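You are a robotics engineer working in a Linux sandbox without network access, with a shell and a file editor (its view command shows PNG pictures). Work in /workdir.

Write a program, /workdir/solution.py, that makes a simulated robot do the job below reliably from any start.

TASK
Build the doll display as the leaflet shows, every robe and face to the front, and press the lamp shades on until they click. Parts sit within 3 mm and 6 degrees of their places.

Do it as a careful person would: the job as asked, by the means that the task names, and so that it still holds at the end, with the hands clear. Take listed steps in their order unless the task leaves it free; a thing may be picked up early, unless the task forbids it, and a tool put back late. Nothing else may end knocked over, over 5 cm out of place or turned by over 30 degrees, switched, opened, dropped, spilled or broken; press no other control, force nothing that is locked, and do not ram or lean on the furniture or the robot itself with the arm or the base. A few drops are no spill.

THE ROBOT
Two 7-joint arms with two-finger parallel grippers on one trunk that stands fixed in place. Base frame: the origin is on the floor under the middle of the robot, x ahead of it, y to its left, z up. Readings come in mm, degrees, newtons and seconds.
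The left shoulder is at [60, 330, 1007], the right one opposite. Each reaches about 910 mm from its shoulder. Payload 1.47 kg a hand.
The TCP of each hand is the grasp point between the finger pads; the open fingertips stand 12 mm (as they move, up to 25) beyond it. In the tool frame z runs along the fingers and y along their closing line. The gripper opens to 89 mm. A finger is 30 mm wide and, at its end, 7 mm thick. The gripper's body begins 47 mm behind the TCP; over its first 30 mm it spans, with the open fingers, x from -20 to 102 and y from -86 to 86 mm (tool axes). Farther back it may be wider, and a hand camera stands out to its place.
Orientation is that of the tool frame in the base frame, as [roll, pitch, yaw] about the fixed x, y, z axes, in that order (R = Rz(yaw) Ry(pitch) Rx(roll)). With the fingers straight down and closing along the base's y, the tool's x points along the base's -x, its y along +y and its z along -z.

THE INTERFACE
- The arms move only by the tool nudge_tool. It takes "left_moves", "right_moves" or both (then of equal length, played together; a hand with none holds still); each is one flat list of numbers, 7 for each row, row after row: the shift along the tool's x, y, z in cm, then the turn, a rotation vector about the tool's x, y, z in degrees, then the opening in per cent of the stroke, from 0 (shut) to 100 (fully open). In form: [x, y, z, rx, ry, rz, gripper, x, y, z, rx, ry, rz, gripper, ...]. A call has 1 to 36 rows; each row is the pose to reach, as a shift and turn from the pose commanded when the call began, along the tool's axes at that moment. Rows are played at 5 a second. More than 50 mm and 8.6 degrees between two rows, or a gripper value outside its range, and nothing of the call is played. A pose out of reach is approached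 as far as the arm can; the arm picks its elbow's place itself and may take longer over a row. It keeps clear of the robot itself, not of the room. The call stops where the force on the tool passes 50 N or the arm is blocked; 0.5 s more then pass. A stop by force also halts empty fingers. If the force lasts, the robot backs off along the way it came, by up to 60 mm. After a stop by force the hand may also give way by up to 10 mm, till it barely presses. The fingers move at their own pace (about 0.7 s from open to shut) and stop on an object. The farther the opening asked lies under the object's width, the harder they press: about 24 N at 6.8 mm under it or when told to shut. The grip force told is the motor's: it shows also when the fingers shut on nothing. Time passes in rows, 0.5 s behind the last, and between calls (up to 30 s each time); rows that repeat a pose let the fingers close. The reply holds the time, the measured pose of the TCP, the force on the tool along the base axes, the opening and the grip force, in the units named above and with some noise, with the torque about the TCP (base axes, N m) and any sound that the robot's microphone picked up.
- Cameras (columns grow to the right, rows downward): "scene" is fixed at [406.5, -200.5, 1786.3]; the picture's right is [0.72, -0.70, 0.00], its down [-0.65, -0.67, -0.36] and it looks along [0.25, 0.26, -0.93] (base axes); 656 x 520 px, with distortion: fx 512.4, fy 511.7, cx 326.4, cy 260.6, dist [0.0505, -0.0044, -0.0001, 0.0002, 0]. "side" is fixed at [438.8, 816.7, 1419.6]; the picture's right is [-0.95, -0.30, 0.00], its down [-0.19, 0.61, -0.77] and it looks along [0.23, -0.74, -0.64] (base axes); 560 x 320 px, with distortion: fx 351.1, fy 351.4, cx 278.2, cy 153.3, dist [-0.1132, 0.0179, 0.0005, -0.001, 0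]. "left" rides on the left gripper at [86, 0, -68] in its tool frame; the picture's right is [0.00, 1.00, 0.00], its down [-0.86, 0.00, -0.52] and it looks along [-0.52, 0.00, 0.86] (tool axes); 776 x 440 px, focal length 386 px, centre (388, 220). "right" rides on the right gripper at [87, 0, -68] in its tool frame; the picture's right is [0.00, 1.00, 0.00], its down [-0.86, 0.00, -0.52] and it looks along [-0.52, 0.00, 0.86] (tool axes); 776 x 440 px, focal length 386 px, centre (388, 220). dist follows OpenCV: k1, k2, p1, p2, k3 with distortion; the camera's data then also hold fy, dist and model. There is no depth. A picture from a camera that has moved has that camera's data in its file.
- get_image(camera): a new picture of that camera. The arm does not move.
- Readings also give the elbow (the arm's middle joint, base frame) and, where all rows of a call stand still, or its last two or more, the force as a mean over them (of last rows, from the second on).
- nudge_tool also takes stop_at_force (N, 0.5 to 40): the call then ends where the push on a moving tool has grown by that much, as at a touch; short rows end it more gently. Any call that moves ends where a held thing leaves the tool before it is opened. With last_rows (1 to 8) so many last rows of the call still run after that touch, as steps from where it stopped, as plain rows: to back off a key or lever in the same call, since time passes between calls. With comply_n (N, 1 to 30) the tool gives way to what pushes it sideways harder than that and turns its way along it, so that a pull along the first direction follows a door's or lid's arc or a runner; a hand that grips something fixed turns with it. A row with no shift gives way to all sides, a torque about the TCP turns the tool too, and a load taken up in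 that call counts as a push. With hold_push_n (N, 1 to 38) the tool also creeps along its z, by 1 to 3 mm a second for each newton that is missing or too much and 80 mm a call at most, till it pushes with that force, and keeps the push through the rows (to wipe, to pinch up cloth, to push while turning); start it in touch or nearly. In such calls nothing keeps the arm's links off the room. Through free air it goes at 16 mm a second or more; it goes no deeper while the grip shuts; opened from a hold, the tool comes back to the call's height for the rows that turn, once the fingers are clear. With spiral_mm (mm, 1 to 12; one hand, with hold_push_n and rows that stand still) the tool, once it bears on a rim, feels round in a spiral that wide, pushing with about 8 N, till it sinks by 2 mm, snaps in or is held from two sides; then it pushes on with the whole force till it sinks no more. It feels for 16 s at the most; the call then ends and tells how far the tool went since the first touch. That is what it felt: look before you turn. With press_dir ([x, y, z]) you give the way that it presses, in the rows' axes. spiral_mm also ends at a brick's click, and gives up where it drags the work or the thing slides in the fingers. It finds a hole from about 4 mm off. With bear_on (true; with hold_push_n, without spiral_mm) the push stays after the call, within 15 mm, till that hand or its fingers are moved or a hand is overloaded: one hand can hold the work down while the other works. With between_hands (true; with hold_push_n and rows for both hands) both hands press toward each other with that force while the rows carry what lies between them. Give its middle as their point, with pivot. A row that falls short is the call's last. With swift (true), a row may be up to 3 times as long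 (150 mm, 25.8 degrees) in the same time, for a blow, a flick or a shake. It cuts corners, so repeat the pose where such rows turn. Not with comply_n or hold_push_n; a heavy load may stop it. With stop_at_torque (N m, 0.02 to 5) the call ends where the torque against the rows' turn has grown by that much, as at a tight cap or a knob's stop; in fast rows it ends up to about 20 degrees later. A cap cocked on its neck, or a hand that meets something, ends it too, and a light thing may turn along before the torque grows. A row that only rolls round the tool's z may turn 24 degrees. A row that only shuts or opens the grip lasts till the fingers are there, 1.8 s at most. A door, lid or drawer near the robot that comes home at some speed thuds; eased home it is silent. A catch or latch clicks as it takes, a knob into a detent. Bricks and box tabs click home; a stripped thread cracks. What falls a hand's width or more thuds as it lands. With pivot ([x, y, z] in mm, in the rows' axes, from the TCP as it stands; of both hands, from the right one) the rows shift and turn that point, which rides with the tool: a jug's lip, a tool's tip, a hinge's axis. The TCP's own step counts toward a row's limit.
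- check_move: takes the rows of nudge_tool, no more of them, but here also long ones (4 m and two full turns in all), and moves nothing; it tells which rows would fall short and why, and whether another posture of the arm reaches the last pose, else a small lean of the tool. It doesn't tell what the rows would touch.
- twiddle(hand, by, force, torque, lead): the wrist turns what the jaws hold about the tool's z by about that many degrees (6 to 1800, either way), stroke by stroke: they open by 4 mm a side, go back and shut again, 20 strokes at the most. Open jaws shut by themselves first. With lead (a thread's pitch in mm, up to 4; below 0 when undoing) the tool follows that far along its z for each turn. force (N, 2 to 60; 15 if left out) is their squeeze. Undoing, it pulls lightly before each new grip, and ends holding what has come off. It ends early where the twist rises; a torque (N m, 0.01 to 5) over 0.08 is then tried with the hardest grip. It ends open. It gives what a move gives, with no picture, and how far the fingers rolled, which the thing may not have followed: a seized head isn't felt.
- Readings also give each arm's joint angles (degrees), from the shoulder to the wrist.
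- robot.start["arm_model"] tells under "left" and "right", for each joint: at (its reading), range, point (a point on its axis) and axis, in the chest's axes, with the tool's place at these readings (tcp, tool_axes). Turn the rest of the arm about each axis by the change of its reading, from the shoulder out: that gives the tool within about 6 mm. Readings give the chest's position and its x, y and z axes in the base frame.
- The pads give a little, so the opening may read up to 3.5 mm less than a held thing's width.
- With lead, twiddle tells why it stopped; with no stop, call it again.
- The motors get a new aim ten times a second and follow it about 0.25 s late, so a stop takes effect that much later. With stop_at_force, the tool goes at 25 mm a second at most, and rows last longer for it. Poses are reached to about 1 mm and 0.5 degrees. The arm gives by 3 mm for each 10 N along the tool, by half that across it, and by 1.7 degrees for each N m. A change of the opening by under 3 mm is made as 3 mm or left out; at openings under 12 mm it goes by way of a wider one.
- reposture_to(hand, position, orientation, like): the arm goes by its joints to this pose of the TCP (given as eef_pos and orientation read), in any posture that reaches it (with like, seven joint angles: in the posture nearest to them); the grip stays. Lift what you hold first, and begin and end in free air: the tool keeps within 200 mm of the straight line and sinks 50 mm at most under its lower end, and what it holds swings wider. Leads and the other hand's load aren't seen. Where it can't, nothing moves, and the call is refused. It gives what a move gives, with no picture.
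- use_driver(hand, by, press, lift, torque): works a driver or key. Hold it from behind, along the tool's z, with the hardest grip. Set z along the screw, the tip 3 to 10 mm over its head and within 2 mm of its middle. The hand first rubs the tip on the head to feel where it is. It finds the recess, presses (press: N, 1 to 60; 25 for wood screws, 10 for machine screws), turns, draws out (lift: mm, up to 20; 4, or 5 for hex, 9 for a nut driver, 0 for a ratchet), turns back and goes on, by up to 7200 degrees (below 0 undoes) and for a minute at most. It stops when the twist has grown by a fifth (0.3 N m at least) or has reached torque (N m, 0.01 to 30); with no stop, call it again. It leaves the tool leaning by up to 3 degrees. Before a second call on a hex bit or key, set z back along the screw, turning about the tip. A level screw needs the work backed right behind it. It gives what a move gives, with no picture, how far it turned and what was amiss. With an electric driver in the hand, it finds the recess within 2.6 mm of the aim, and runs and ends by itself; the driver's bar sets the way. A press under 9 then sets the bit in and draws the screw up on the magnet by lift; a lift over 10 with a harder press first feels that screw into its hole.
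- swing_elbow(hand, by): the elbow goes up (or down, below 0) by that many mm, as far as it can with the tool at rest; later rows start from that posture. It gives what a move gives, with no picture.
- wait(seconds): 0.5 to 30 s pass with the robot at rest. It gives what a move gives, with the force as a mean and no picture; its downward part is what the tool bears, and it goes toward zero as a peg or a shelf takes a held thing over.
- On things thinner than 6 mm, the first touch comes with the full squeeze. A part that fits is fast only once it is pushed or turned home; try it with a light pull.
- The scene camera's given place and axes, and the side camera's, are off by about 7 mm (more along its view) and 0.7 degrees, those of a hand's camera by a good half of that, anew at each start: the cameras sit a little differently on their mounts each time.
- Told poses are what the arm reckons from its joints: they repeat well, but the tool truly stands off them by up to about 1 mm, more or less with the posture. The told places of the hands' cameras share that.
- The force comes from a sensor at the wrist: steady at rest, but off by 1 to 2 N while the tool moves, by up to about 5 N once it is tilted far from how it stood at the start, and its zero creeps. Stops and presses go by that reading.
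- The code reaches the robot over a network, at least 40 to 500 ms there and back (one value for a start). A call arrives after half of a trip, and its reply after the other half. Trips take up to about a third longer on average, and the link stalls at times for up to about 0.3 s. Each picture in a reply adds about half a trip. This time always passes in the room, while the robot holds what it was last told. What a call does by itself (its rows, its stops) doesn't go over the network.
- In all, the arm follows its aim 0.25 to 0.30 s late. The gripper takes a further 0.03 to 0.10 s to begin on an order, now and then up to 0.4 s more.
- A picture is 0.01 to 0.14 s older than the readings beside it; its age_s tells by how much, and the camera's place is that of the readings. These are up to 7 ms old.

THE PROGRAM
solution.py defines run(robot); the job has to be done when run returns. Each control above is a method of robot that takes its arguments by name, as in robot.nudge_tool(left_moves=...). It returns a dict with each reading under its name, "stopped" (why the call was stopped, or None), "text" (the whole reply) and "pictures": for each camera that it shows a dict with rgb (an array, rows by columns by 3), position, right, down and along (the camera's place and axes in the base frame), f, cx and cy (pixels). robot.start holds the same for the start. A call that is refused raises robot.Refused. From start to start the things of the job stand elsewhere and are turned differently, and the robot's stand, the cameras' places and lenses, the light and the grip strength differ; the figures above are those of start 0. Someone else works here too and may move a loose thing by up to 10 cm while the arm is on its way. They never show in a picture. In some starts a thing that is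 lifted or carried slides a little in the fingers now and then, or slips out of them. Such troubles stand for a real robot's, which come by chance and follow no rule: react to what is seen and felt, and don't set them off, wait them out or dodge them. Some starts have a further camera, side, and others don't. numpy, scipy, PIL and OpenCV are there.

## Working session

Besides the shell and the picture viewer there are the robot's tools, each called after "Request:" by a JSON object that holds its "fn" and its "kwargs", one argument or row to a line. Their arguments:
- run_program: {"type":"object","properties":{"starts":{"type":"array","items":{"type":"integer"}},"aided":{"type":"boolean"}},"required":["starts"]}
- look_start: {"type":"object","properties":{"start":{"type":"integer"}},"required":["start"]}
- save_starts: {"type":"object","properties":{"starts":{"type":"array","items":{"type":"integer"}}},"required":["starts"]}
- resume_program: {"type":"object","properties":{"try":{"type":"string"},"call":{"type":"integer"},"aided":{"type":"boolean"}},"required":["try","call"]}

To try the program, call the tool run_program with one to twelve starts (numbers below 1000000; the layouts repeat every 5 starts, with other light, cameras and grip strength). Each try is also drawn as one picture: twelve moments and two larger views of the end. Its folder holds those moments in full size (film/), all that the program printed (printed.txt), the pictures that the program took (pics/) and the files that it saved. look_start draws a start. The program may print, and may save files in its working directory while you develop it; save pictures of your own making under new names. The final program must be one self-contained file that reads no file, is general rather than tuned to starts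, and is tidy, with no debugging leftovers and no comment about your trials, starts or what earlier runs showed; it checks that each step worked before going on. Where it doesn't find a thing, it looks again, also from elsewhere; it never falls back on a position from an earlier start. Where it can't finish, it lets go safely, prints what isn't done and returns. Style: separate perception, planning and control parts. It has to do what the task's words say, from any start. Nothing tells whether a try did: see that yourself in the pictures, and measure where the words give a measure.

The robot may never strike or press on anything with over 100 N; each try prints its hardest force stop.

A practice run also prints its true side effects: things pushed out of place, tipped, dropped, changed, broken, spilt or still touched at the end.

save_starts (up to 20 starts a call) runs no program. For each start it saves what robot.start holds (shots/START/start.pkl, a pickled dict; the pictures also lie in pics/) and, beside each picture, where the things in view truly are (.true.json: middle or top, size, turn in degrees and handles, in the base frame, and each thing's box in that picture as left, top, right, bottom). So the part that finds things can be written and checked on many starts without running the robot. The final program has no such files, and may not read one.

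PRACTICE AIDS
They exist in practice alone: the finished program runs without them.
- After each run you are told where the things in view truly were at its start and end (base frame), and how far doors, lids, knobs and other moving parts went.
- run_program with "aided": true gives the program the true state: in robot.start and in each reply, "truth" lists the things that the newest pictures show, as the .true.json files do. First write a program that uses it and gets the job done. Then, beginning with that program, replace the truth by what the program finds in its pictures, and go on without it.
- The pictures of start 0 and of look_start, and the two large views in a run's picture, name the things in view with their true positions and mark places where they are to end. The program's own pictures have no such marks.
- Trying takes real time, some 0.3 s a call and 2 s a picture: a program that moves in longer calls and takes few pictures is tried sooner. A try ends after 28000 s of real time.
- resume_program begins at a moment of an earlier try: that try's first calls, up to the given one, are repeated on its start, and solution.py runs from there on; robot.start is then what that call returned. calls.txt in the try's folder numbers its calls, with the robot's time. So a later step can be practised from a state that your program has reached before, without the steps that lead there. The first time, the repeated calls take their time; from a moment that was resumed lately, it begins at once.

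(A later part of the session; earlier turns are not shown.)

View /tmp/a.png

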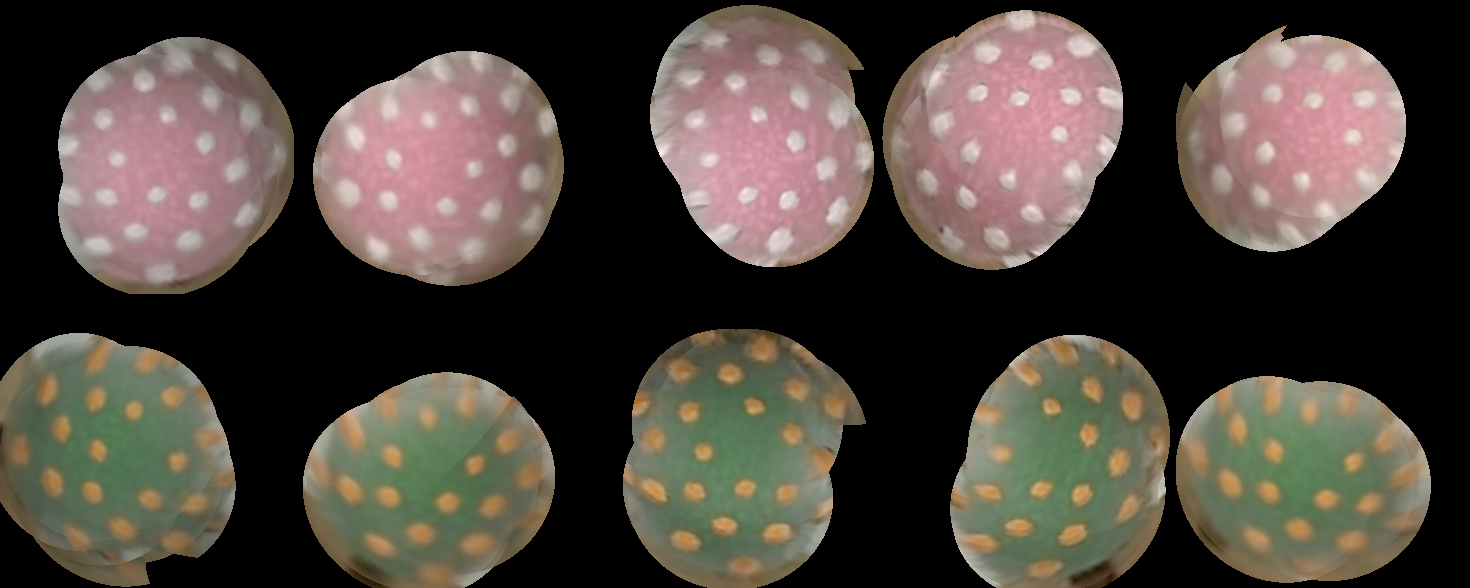

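```bash
cd /workdir; ls -la . dev runs; cat dev/s0_head.py dev/s1_solids.py
```

```text
.:
total 44
drwxr-xr-x  7 agent agent 4096 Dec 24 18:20 .
drwxr-xr-x 22 root  root  4096 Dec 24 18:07 ..
drwxr-xr-x  2 agent agent 4096 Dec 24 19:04 dev
drwxr-xr-x  2 agent agent 4096 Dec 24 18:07 pics
drwxr-xr-x 11 agent agent 4096 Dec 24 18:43 runs
drwxr-xr-x 22 agent agent 4096 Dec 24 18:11 shots
-rw-r--r--  1 agent agent 9553 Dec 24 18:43 solution.py
drwxr-xr-x  3 agent agent 4096 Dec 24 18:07 start0

dev:
total 208
drwxr-xr-x 2 agent agent  4096 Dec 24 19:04 .
drwxr-xr-x 7 agent agent  4096 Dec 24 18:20 ..
-rw-r--r-- 1 agent agent  3234 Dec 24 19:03 PAR.pkl
-rw-r--r-- 1 agent agent  3028 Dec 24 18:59 ba.py
-rw-r--r-- 1 agent agent 12298 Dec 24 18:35 ba_cam.pkl
-rw-r--r-- 1 agent agent  2351 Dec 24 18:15 base.py
-rw-r--r-- 1 agent agent  3254 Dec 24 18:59 devlib.py
-rw-r--r-- 1 agent agent  1920 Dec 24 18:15 e1.py
-rw-r--r-- 1 agent agent  2102 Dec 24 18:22 e2.py
-rw-r--r-- 1 agent agent  2051 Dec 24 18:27 e3.py
-rw-r--r-- 1 agent agent  2380 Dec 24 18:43 e4.py
-rw-r--r-- 1 agent agent  2883 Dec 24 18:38 kin.py
-rw-r--r-- 1 agent agent  6092 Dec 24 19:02 kitp.py
-rw-r--r-- 1 agent agent  1796 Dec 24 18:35 m0.pkl
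-rw-r--r-- 1 agent agent  1830 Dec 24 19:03 m_cam.pkl
-rw-r--r-- 1 agent agent  1830 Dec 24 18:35 m_tool.pkl
-rw-r--r-- 1 agent agent   497 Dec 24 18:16 mont.py
-rw-r--r-- 1 agent agent 21431 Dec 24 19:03 poses.pkl
-rw-r--r-- 1 agent agent  2529 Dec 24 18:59 s0_head.py
-rw-r--r-- 1 agent agent  6129 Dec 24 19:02 s1_solids.py
-rw-r--r-- 1 agent agent 15768 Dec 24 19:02 s3_fit.py
-rw-r--r-- 1 agent agent   870 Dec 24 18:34 t1.py
-rw-r--r-- 1 agent agent   968 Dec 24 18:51 t10.py
-rw-r--r-- 1 agent agent  2511 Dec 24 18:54 t11.py
-rw-r--r-- 1 agent agent  1945 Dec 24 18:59 t12.py
-rw-r--r-- 1 agent agent  2020 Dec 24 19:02 t13.py
-rw-r--r-- 1 agent agent  2799 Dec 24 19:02 t14.py
-rw-r--r-- 1 agent agent   716 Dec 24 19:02 t15.py
-rw-r--r-- 1 agent agent  1401 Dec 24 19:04 t16.py
-rw-r--r-- 1 agent agent   684 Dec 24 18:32 t2.py
-rw-r--r-- 1 agent agent   248 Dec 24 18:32 t3.py
-rw-r--r-- 1 agent agent  2155 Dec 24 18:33 t4.py
-rw-r--r-- 1 agent agent   245 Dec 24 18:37 t5.py
-rw-r--r-- 1 agent agent  1081 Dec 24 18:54 t6.py
-rw-r--r-- 1 agent agent  1183 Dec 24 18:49 t7.py
-rw-r--r-- 1 agent agent  2749 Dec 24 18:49 t8.py
-rw-r--r-- 1 agent agent  1798 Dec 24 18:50 t9.py
-rw-r--r-- 1 agent agent  1105 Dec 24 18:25 t_kin.py
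-rw-r--r-- 1 agent agent  2538 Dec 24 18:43 x_arm.py

runs:
total 44
drwxr-xr-x 11 agent agent 4096 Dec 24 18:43 .
drwxr-xr-x  7 agent agent 4096 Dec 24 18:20 ..
drwxr-xr-x  4 agent agent 4096 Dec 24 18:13 002_start0
drwxr-xr-x  4 agent agent 4096 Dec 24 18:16 003_start0
drwxr-xr-x  4 agent agent 4096 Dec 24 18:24 004_start0
drwxr-xr-x  4 agent agent 4096 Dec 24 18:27 005_start1
drwxr-xr-x  4 agent agent 4096 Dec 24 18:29 006_start2
drwxr-xr-x  4 agent agent 4096 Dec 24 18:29 006_start3
drwxr-xr-x  4 agent agent 4096 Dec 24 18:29 006_start4
drwxr-xr-x  4 agent agent 4096 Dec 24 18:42 007_start0
drwxr-xr-x  4 agent agent 4096 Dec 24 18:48 008_start0
"""Builds the doll display of the leaflet with two arms and their hand cameras.

Lengths are in mm and angles in degrees. A thing's frame has its origin under its middle, x to its back,
y to the left as seen from the front, and z up.
"""
import itertools
from dataclasses import dataclass
from functools import cached_property, lru_cache

import cv2
import numpy as np
from scipy.ndimage import gaussian_filter1d, maximum_filter1d
from scipy.spatial import ConvexHull
from scipy.spatial.transform import Rotation

# ------------------------------------------------------------------------------------------------ geometry

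UP = np.array([0., 0., 1.])


def unit(v):
    v = np.asarray(v, float)
    return v / np.maximum(np.linalg.norm(v, axis=-1, keepdims=True), 1e-9)


def wrap(angle, period=360.):
    return (angle + period / 2) % period - period / 2


def rotation(axes, *angles):
    """Rotation matrices for angles (numbers or arrays) about the named axes, as scipy names them."""
    return Rotation.from_euler(axes, np.stack(np.broadcast_arrays(*angles), axis=-1), degrees=True).as_matrix()


class Pose:
    """A place and a rotation. a @ b chains two poses; a(points) maps points."""

    def __init__(self, p=(0, 0, 0), R=None):
        self.p = np.array(p, float)
        self.R = np.eye(3) if R is None else np.array(R, float)

    @staticmethod
    def upright(p, yaw=0.):
        return Pose(p, rotation('xyz', 0, 0, yaw))

    def __matmul__(self, other):
        return Pose(self(other.p), self.R @ other.R)

    def __call__(self, points):
        return np.asarray(points, float) @ self.R.T + self.p

    def inverse(self):
        return Pose(-self.R.T @ self.p, self.R.T)

    def shifted(self, by):
        return Pose(self.p + by, self.R)

    def turned(self, rotvec, about):
        """This pose after a turn (a rotation vector in the outer axes) about a point."""
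        turn = Rotation.from_rotvec(np.array(rotvec, float), degrees=True).as_matrix()
        return Pose(about + turn @ (self.p - about), turn @ self.R)

    def turn_to(self, other):
        return Rotation.from_matrix(other.R @ self.R.T).as_rotvec(degrees=True)

    def toward(self, other, share):
        return self.turned(share * self.turn_to(other), self.p).shifted(share * (other.p - self.p))

    @property
    def yaw(self):
        return np.degrees(np.arctan2(self.R[1, 0] - self.R[0, 1], self.R[0, 0] + self.R[1, 1]))

    @property
    def tilt(self):
        return np.degrees(np.arccos(np.clip(self.R[2, 2], -1, 1)))


def ring(radius, z, at=(0, 0), count=40):
    """A closed level circle, counter-clockwise."""
    angle = np.linspace(0, 2 * np.pi, count + 1)
    return np.c_[at[0] + radius * np.cos(angle), at[1] + radius * np.sin(angle), np.full(count + 1, z)]


FACINGS = unit(np.concatenate([ring(np.cos(e), np.sin(e), count=16)[:-1] for e in np.radians([-60, -30, 0, 15, 30, 60])]
                              + [[UP, -UP]]))
ANY, DARK, LIGHT, RED = np.zeros(3), unit([-1, -1, -1]), unit([1, 1, 1]), unit([2, -1, -1])


class Solid:
    """A convex piece. tone: the colour direction in which its outline stands out (None: it isn't traced)."""

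    def __init__(self, points, paint=None, tone=ANY):
        self.points, self.paint, self.tone = np.asarray(points, float), paint, tone
        self.centre = (self.points.min(0) + self.points.max(0)) / 2
        self.radius = np.linalg.norm(self.points - self.centre, axis=1).max()
        self.normals = FACINGS
        if len(self.points) <= 40:
            self.normals = np.unique(ConvexHull(self.points).equations[:, :3].round(5), axis=0)
        self.offsets = (self.points @ self.normals.T).max(0)

    def distance(self, points):
        return (points @ self.normals.T - self.offsets).max(-1)

    def crossing(self, origins, ways, grow=0.):
        """How far along their ways lines enter and leave the piece, grown by so many mm."""
        rate = ways @ self.normals.T
        at = (self.offsets + grow - origins @ self.normals.T) / np.where(np.abs(rate) < 1e-9, 1e-9, rate)
        return np.where(rate <= -1e-9, at, -np.inf).max(-1), np.where(rate > -1e-9, at, np.inf).min(-1)

    def surface(self, spacing):
        """Points spread over the piece's faces, and the normals there."""
        hull, random = ConvexHull(self.points), np.random.default_rng(0)
        corners = self.points[hull.simplices]
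        area = np.cumsum(np.linalg.norm(np.cross(corners[:, 1] - corners[:, 0], corners[:, 2] - corners[:, 0]), axis=1)) / 2
        faces = np.searchsorted(area, np.arange(0, area[-1], spacing ** 2))
        return np.einsum('nk,nkc->nc', random.dirichlet([1, 1, 1], len(faces)), corners[faces]), hull.equations[faces, :3]


class Mark:
    """A painted edge or a rim. Seen from outside, the side that has the tone lies left of its points' way."""

    def __init__(self, points, normals, tone):
        self.points, self.tone = np.asarray(points, float), tone
        self.normals = np.broadcast_to(unit(normals), self.points.shape)


class Shape:
    """Solids and marks. white tells which points of the surface are painted over in white."""

    def __init__(self, solids, marks=(), white=None):
        self.solids, self.marks, self.white = list(solids), list(marks), white
        self.points = np.concatenate([piece.points for piece in self.solids + self.marks])
        self.centre = (self.points.min(0) + self.points.max(0)) / 2
        self.radius = np.linalg.norm(self.points - self.centre, axis=1).max()
        self.height = self.points[:, 2].max()

    def distance(self, points):
        return np.min([solid.distance(points) for solid in self.solids], axis=0)

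    def hides(self, pose, eye, points, grow=0., own=None):
        """Which points the shape hides from the eye.

        For the shape's own outline, own names each point's piece; it is also lost before another of its paint.
        """
        back = pose.inverse()
        eye, points = back(eye), back(points)
        rays, length, hidden = unit(points - eye), np.linalg.norm(points - eye, axis=1), np.zeros(len(points), bool)
        own = np.full(len(points), -1) if own is None else own
        paints = np.array([solid.paint for solid in self.solids] + [''] * (len(self.marks) + 1))[own]
        for index, solid in enumerate(self.solids):
            to = solid.centre - eye
            near = (to @ to - (rays @ to) ** 2 < (solid.radius + 2) ** 2) & (own != index)
            if near.any():
                alike = paints[near] == solid.paint
                enter, leave = solid.crossing(eye, rays[near], np.where(alike, 0.1, grow)[:, None])
                hidden[near] |= (enter < leave) & (leave > 0) & (alike | (enter < length[near] - 0.5))
        return hidden

    @cached_property
    def spots(self):
        """Some 200 points of the painted outer surface: places, normals and paints."""
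        solids = [solid for solid in self.solids if solid.paint]
        spacing = np.sqrt(sum(ConvexHull(solid.points).area for solid in solids) / 240)
        samples = [solid.surface(spacing) for solid in solids]
        points, normals = (np.concatenate(part) for part in zip(*samples))
        paints = np.repeat([PAINTS.index(solid.paint) for solid in solids], [len(places) for places, _ in samples])
        if self.white:
            paints[self.white(points)] = PAINTS.index('white')
        outer = self.distance(points + 0.2 * normals) > -0.6
        return points[outer], normals[outer], paints[outer]


def lathe(profile, paint=None, tone=ANY, at=(0, 0), count=40):
    return Solid(np.concatenate([ring(r, z, at, count)[:-1] for r, z in profile]), paint, tone)


def arc(radius, z, rise, start=-87, end=87):
    """The profile of an upright ellipsoid between two latitudes."""
    return [(radius * np.cos(e), z + rise * np.sin(e)) for e in np.radians(np.linspace(start, end, (end - start) // 8))]


def box(x, y, z, paint=None, tone=ANY):
    return Solid(list(itertools.product(x, y, z)), paint, tone)


def frame(x, y, z, tone):
    """A level rectangle whose inside has the tone."""
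    return Mark([(x[i], y[j], z) for i, j in ((0, 0), (1, 0), (1, 1), (0, 1), (0, 0))], UP, tone)


def motif(radius, z, rise, half, tone):
    """A mark on an ellipsoid's front, from the (longitude, latitude) of its right half, taken upward."""
    whole = np.radians([(-a, e) for a, e in half[::-1]] + half)
    a, e = (np.interp(np.arange(0, len(whole) - 0.9, 0.2), np.arange(len(whole)), v) for v in whole.T)
    ways = np.c_[-np.cos(e) * np.cos(a), -np.cos(e) * np.sin(a), np.sin(e)]
    return Mark(ways * [radius, radius, rise] + [0, 0, z], ways / [radius, radius, rise], tone)
```

```bash
cd /workdir; cat dev/s3_fit.py dev/kin.py
```

```text
# ------------------------------------------------------------------------------------------------ perception

# Each paint's looks beside the table's grey: (red - green) and (blue - green) over brightness, and log brightness.
SWATCHES = [('grey', 0, 0, 0), ('grey', 0, 0, -0.35), ('black', 0.05, -0.02, -0.8), ('black', 0.1, -0.08, -1.4),
            ('white', 0.03, -0.01, 0.4), ('white', 0.07, -0.07, 0.15), ('red', 0.68, 0.02, 0), ('red', 0.62, 0, -0.7),
            ('red', 0.42, 0, 0.25), ('pink', 0.38, 0.11, 0.2), ('pink', 0.33, 0.1, -0.25), ('wood', 0.24, -0.22, 0.05),
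            ('wood', 0.28, -0.24, -0.55), ('gold', 0.28, -0.44, -0.3), ('gold', 0.2, -0.45, 0.25), ('yellow', 0.21, -0.64, 0.1),
            ('blue', -0.15, 0.45, -0.5), ('purple', 0.25, 0.52, -0.3), ('green', -0.42, -0.3, -0.5)]
PAINTS = sorted({paint for paint, *_ in SWATCHES})
UNSEEN, EXPLAINED = len(PAINTS), len(PAINTS) + 1


class View:
    """A picture with its camera's pose (x right, y down, z along) and the shapes that ride in front of it."""

    def __init__(self, picture, camera, riders=()):
        self.rgb = np.asarray(picture['rgb'], np.float32)
        self.f, self.centre = picture['f'], np.array([picture['cx'], picture['cy']]) - 0.5
        self.size = np.array(self.rgb.shape[1::-1])
        self.camera, self.riders = camera, list(riders)

    def project(self, points):
        local = (points - self.camera.p) @ self.camera.R
        return self.centre + self.f * local[..., :2] / np.maximum(local[..., 2:], 1.)

    def at_height(self, pixels, z):
        flat = (pixels - self.centre) / self.f
        rays = np.c_[flat, np.ones(len(flat))] @ self.camera.R.T
        return self.camera.p + rays * ((z - self.camera.p[2]) / np.minimum(rays[:, 2], -1e-3))[:, None]

    def contains(self, pixels, border=3):
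        return np.all((pixels > border) & (pixels < self.size - 1 - border), axis=-1)

    def sample(self, pixels):
        grid = pixels.astype(np.float32)
        return cv2.remap(self.rgb, grid[..., 0], grid[..., 1], cv2.INTER_LINEAR, borderMode=cv2.BORDER_REPLICATE)

    def cover(self, shape, pose, grow=2):
        """The pixels that a shape covers."""
        mask = np.zeros(self.rgb.shape[:2], np.uint8)
        for solid in shape.solids:
            outline = cv2.convexHull(self.project(pose(solid.points)).clip(-9999, 9999).astype(np.int32))
            cv2.fillConvexPoly(mask, outline, 1)
        return cv2.dilate(mask, np.ones((2 * grow + 1,) * 2, np.uint8)) > 0

    @cached_property
    def paints(self):
        """Each pixel's paint, judged against the grey of the table."""
        pixels = np.mgrid[4:self.size[0]:8, 4:self.size[1]:8].reshape(2, -1).T
        colours = self.rgb[pixels[:, 1], pixels[:, 0]]
        plain = (np.ptp(colours, axis=1) < 0.25 * colours.max(1)) & (colours.max(1) > 90)
        table = plain & in_workspace(self.at_height(pixels, TABLE))
        grey = np.median(colours[table], axis=0) if table.sum() > 30 else np.full(3, 140.)
        relative = (cv2.blur(self.rgb, (3, 3)) + 2) / grey.astype(np.float32)
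        red, green, blue = cv2.split(relative)
        bright = np.maximum(np.maximum(red, green), blue)
        warm, cool, level = (red - green) / bright, (blue - green) / bright, np.log(bright)
        nearest = np.argmin([(warm - w) ** 2 + (cool - c) ** 2 + 0.1 * (level - l) ** 2 for _, w, c, l in SWATCHES], axis=0)
        paints = np.array([PAINTS.index(paint) for paint, *_ in SWATCHES], np.uint8)[nearest]
        for shape, pose in self.riders:
            paints[self.cover(shape, pose)] = UNSEEN
        return paints

    def unexplained(self, bodies):
        """The paints without those that the given shapes account for."""
        paints = self.paints.copy()
        for shape, pose in bodies:
            paints[self.cover(shape, pose) & np.isin(paints, shape.spots[2])] = EXPLAINED
        return paints


def likeness(shape, places, turns, views, images):
    """For each pose, how well the paints in the views agree with the shape's (0 to 1), and how much of it they show."""
    points, normals, paints = shape.spots
    credit = np.tile(0.5 * np.isin(np.arange(EXPLAINED + 1), paints), (len(points), 1))
    credit[np.arange(len(points)), paints] = 1
    points, normals = points @ turns.transpose(0, 2, 1) + places[:, None], normals @ turns.transpose(0, 2, 1)
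    total = seen = shown = 0
    for view, image in zip(views, images):
        facing = np.maximum(np.einsum('hnc,hc->hn', normals, unit(view.camera.p - points[:, 0])), 0)
        pixels = view.project(points)
        inside = view.contains(pixels, 0)
        u, v = np.moveaxis(np.rint(pixels * inside[..., None]).astype(int), -1, 0)
        found = image[v, u]
        weight = facing * inside * (found != UNSEEN) / facing.sum(1, keepdims=True)
        total = total + np.sum(weight * credit[np.arange(len(paints)), found], axis=1)
        seen, shown = seen + weight.sum(1), np.maximum(shown, weight.sum(1))
    return total / np.maximum(seen, 0.6), shown


def spread(pixels, spacing):
    """Even samples along a polyline, as (segment, share of it); those at its sharp corners are left out."""
    steps = np.diff(pixels, axis=0)
    lengths = np.linalg.norm(steps, axis=1)
    ends = np.r_[0, np.cumsum(lengths)]
    at = np.arange(spacing / 2, min(ends[-1], 6000), spacing)
    segment, before, after = (np.clip(np.searchsorted(ends, at + d) - 1, 0, len(steps) - 1) for d in (0, -1.5, 1.5))
    smooth = np.sum(unit(steps[before]) * unit(steps[after]), axis=1) > 0.6
    return segment[smooth], ((at - ends[segment]) / np.maximum(lengths[segment], 1e-9))[smooth]


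class Outline:
    """The edges of a shape that a view should show: points on the shape, outward normals in the picture, tones."""

    def __init__(self, shape, pose, view, blockers=(), spacing=3.):
        rows, first, eye = [np.zeros((0, 9))], 0, view.camera.p
        everywhere = pose(shape.points)
        for index, piece in enumerate(shape.solids + shape.marks):
            start, first = first, first + len(piece.points)
            points = everywhere[start:first]
            if piece.tone is None or ((points - eye) @ view.camera.R[:, 2]).min() < 10:
                continue
            pixels = view.project(points)
            if isinstance(piece, Solid):
                order = cv2.convexHull(pixels.astype(np.float32), clockwise=True, returnPoints=False)[:, 0]
                order, facing = np.r_[order, order[0]], np.ones(len(points), bool)
            else:
                order = np.arange(len(points))
                facing = np.sum(piece.normals @ pose.R.T * unit(eye - points), axis=1) > 0.25
                if not facing.any():
                    continue
            segment, share = spread(pixels[order], spacing)
            a, b = order[segment], order[segment + 1]
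            way = unit(pixels[b] - pixels[a])
            rows.append(np.c_[start + a, start + b, share, -way[:, 1], way[:, 0], np.full(len(a), index),
                              np.tile(piece.tone, (len(a), 1))][facing[a]])
        rows = np.concatenate(rows)
        a, b, share = rows[:, 0].astype(int), rows[:, 1].astype(int), rows[:, 2:3]
        points = shape.points[a] * (1 - share) + shape.points[b] * share
        world = pose(points)
        seen = view.contains(view.project(world))
        seen[seen] &= ~shape.hides(pose, eye, world[seen], -0.8, rows[seen, 5].astype(int))
        for other, other_pose in list(blockers) + view.riders:
            if other is not shape or not np.allclose(other_pose.p, pose.p, atol=8):
                seen[seen] &= ~other.hides(other_pose, eye, world[seen], 0.8)
        self.view, self.points, self.rows = view, points[seen], rows[seen]
        self.normals, self.tones = rows[seen, 3:5], rows[seen, 6:]

    def across(self, pose):
        """Where the points fall, in pixels along their normals."""
        return np.sum(self.view.project(pose(self.points)) * self.normals, axis=1)

    def edge_strength(self, pose, reach):
        """How strong an edge of the right tone lies at each half pixel along each normal."""
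        offsets = np.arange(-reach, reach + 0.01, 0.5)
        lines = self.view.project(pose(self.points))[:, None] + offsets[:, None] * self.normals[:, None]
        sideways = self.normals[:, None, ::-1] * [1, -1]
        colours = sum(self.view.sample(lines + k * sideways) for k in (-1, 0, 1)) / 3
        inward = -2 * gaussian_filter1d(colours, 1.2, axis=1, order=1)
        size = np.linalg.norm(inward, axis=2)
        toned = np.einsum('nsc,nc->ns', inward, self.tones)
        return np.where(self.tones.any(1)[:, None], np.clip(2.5 * toned, 0, size), size)


def nearest_edges(strength, reach, width):
    """Offset (px) and strength of the most telling edge on each search line."""
    offsets = np.arange(-reach, reach + 0.01, 0.5)
    before, here, after = strength[:, :-2], strength[:, 1:-1], strength[:, 2:]
    merit = np.where((here > before) & (here >= after), here / (here + 12) * np.exp(-(offsets[1:-1] / width) ** 2 / 2), 0)
    best = merit.argmax(1)[:, None]
    before, here, after = (np.take_along_axis(v, best, 1)[:, 0] for v in (before, here, after))
    shift = np.clip(0.25 * (before - after) / np.minimum(before - 2 * here + after, -1e-6), -0.25, 0.25)
    return offsets[best[:, 0] + 1] + shift, np.where(merit.max(1) > 0, here, 0)


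class Fit:
    """The pose at which a shape's edges lie on those in the views.

    slack is how far the guess may be off, along and about the given axes, with turns about a point of the shape.
    score is the share of the edge samples that were met, count their number.
    """

    def __init__(self, shape, guess, views, slack, blockers=(), axes=np.eye(3), pivot=None):
        self.guess, self.slack, self.axes, self.blockers = guess, np.array(slack, float), axes, blockers
        self.sights = [(shape, view) for view in views]
        self.pivot = guess(shape.centre if pivot is None else pivot)
        self.state = np.zeros(len(slack))
        for breadth in (1., 0.25):
            self.search(breadth)
        for width in (2., 1.2, 0.7):
            self.refine(width)

    @property
    def pose(self):
        return self.pose_at(self.state)

    def pose_at(self, state):
        move = state * self.slack
        return self.guess.turned(self.axes @ move[3:6], self.pivot).shifted(self.axes @ move[:3])

    def sighted_at(self, state):
        """The pose to be drawn in each view."""
        return [self.pose_at(state)] * len(self.sights)

    def linearise(self, spacing):
        """The outlines with their poses, and how their samples move with the state."""
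        steps = np.r_[np.zeros((1, len(self.state))), 1e-3 * np.eye(len(self.state))]
        outlines, slopes = [], [np.zeros((0, len(self.state)))]
        for (shape, view), poses in zip(self.sights, zip(*(self.sighted_at(self.state + step) for step in steps))):
            outline = Outline(shape, poses[0], view, self.blockers, spacing * max(1., shape.radius / 70))
            if len(outline.points):
                places = np.array([outline.across(pose) for pose in poses])
                outlines.append((outline, poses[0]))
                slopes.append(1e3 * (places[1:] - places[0]).T)
        return outlines, np.concatenate(slopes)

    def search(self, breadth):
        """A random search over the slack that narrows in on the best overlap with strong edges."""
        outlines, slopes = self.linearise(4.5)
        if not outlines:
            return
        extent = breadth * np.percentile(np.linalg.norm(slopes, axis=1), 90)
        reach = int(np.clip(1.5 * extent + 3, 4, 90))
        strength = np.concatenate([outline.edge_strength(pose, reach) for outline, pose in outlines])
        strength = (strength / (strength + 12)).astype(np.float32)
        strength[:, [0, -1]] = 0
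        random, lines = np.random.default_rng(0), np.arange(len(strength))
        tries, scatter = np.zeros((1, 6)), 0.7 * breadth
        for count in (1500, 600, 600, 600):
            tries = np.r_[tries, random.choice(tries, count) + scatter * random.normal(size=(count, 6))]
            blur = max(1., 0.25 * extent * scatter / breadth)
            table = gaussian_filter1d(maximum_filter1d(strength, 2 * int(blur) + 1, axis=1), blur, axis=1)
            columns = np.clip(np.rint(2 * (tries @ slopes.T + reach)), 0, 4 * reach).astype(int)
            merit = table[lines, columns].mean(1) - 0.004 * np.sum((tries + self.state) ** 2, axis=1)
            tries, scatter = tries[np.argsort(-merit)[:20]], 0.35 * scatter
        self.state = self.state + tries[0]

    def refine(self, width):
        """A robust least-squares step onto the edges within about width pixels."""
        self.outlines, slopes = self.linearise(3.)
        self.score = self.count = 0
        if not self.outlines:
            return
        strength = np.concatenate([outline.edge_strength(pose, 6) for outline, pose in self.outlines])
        offsets, strength = nearest_edges(strength, 6, 1.5 * width)
        step = np.zeros(len(self.state))
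        for _ in range(5):
            weights = strength ** 2 / (strength ** 2 + 100) / (1 + ((offsets - slopes @ step) / width) ** 2) ** 2
            normal = slopes.T @ (weights[:, None] * slopes) + np.eye(len(step))
            step = np.linalg.solve(normal, slopes.T @ (weights * offsets) - self.state)
        self.state = self.state + step
        met = (np.abs(offsets - slopes @ step) < 1.) & (strength > 4)
        self.score, self.count = met.mean(), int(met.sum())
        self.spread = self.slack * np.sqrt(np.diag(np.linalg.inv(normal)))


def propose(shape, views, known, level, lying, count=3):
    """Likely poses of a shape, best first, from the paints that the known shapes leave unexplained.

    Its lowest point is sought near the given level: either upright, or lying in any way.
    """
    random, images = np.random.default_rng(0), [view.unexplained(known) for view in views]
    main = np.bincount(shape.spots[2]).argmax()
    seeds = np.concatenate([view.at_height(2. * np.argwhere(image[::2, ::2] == main)[:, ::-1],
                                           level + (12 if lying else shape.centre[2]))
                            for view, image in zip(views, images)])
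    seeds = seeds[in_workspace(seeds)]
    if not len(seeds):
        return []
    cells = np.unique(np.rint(seeds[:, :2] / 4), axis=0) * 4
    # A try is x and y of the middle, height of the lowest point, heading, lean and spin.
    tries = np.c_[random.choice(cells, 2500), np.full(2500, level), random.uniform(0, 360, (2500, 3)) * [1, 0.5 * lying, lying]]
    scatter = np.array([0.4 * shape.radius] * 2 + [12 * lying, 40, 25 * lying, 60 * lying])
    corners = shape.points[ConvexHull(shape.points).vertices][::1 + len(shape.points) // 300] - shape.centre
    for _ in range(6):
        turns = rotation('ZYZ', *tries[:, 3:].T)
        places = np.c_[tries[:, :2], np.maximum(tries[:, 2], level) - (turns[:, 2] @ corners.T).min(1)] - turns @ shape.centre
        merit = likeness(shape, places, turns, views, images)[0] * in_workspace(tries)
        order, leaders = np.argsort(-merit), []
        while len(order) and len(leaders) < count + 2:
            near = np.linalg.norm(tries[order, :2] - tries[order[0], :2], axis=1) < min(shape.radius, 30)
            leaders.append(order[near][:6])
            order = order[~near]
        best = [(merit[group[0]], Pose(places[group[0]], turns[group[0]])) for group in leaders]
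        tries = tries[np.concatenate(leaders)]
        tries = np.r_[tries, random.choice(tries, 700) + scatter * random.normal(size=(700, 6))]
        scatter = 0.55 * scatter
    return [pose for merit, pose in best[:count] if merit > 0.35]


class Chain:
    """Kinematics of one arm, from the model that the robot tells."""
    EASE = np.array([0.15, 0.15, 1.0, 0.0, 0.7, 0.1, 0.25])
    SEED = np.radians([0, 20, 0, 110, 0, 30, 0])

    def __init__(self, start, hand):
        model = start['arm_model'][hand]
        chest, axes = np.array(start['chest position']), np.array(start['chest axes']).T
        self.at = np.radians(model['at'])
        self.points = np.array(model['point']) @ axes.T + chest
        self.axes = unit(np.array(model['axis']) @ axes.T)
        self.tool = Pose(axes @ np.array(model['tcp']) + chest,
                         Rotation.from_matrix(axes @ np.array(model['tool_axes']).T).as_matrix())
        self.low, self.high = np.radians(model['range']).T
        self.low[3] = np.radians(28)
        self.cross = [np.cross(np.eye(3), axis) for axis in self.axes]

    def forward(self, q):
        """The tool's pose, and each joint's point and axis, at joint angles q (radians)."""
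        R, t, points, axes = np.eye(3), np.zeros(3), [], []
        for point, axis, cross, angle in zip(self.points, self.axes, self.cross, q - self.at):
            points.append(R @ point + t)
            axes.append(R @ axis)
            turn = np.eye(3) + np.sin(angle) * cross + (1 - np.cos(angle)) * cross @ cross
            R, t = R @ turn, R @ (point - turn @ point) + t
        return Pose(t, R) @ self.tool, np.array(points), np.array(axes)

    def strain(self, q):
        """Residuals that grow with an awkward posture, and their slopes."""
        margin = np.radians([25, 20, 25, 14, 25, 20, 25])
        over = np.maximum(q - self.high + margin, 0) + np.minimum(q - self.low - margin, 0)
        return np.r_[self.EASE * q, 6 * over], np.r_[np.diag(self.EASE), np.diag(6. * (over != 0))]

    def stretch(self, goal):
        """The least distance from the shoulder to the wrist that a tool pose allows."""
        x, y, z = goal.inverse()(self.points[0])
        return np.hypot(np.hypot(x, y) - 76, z + 247)

    def solve(self, goal, seed=SEED):
        """The least awkward posture near seed for a tool pose, or None."""
        if self.stretch(goal) > 644:
            return None
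        q = np.array(seed, float)
        for _ in range(50):
            tool, points, axes = self.forward(q)
            miss = np.r_[goal.p - tool.p, 5 * tool.turn_to(goal)]
            slopes = np.r_[np.cross(axes, tool.p - points).T, np.degrees(5) * axes.T]
            strain, bend = self.strain(q)
            damping = (1 + 2 * np.linalg.norm(miss)) * np.eye(7)
            step = np.linalg.solve(slopes.T @ slopes + bend.T @ bend + damping, slopes.T @ miss - bend.T @ strain)
            size = np.abs(step).max()
            q = np.clip(q + step * min(1, 0.25 / size), self.low, self.high)
            if size < 2e-3:
                break
        return q if np.linalg.norm(miss) < 1 else None
```

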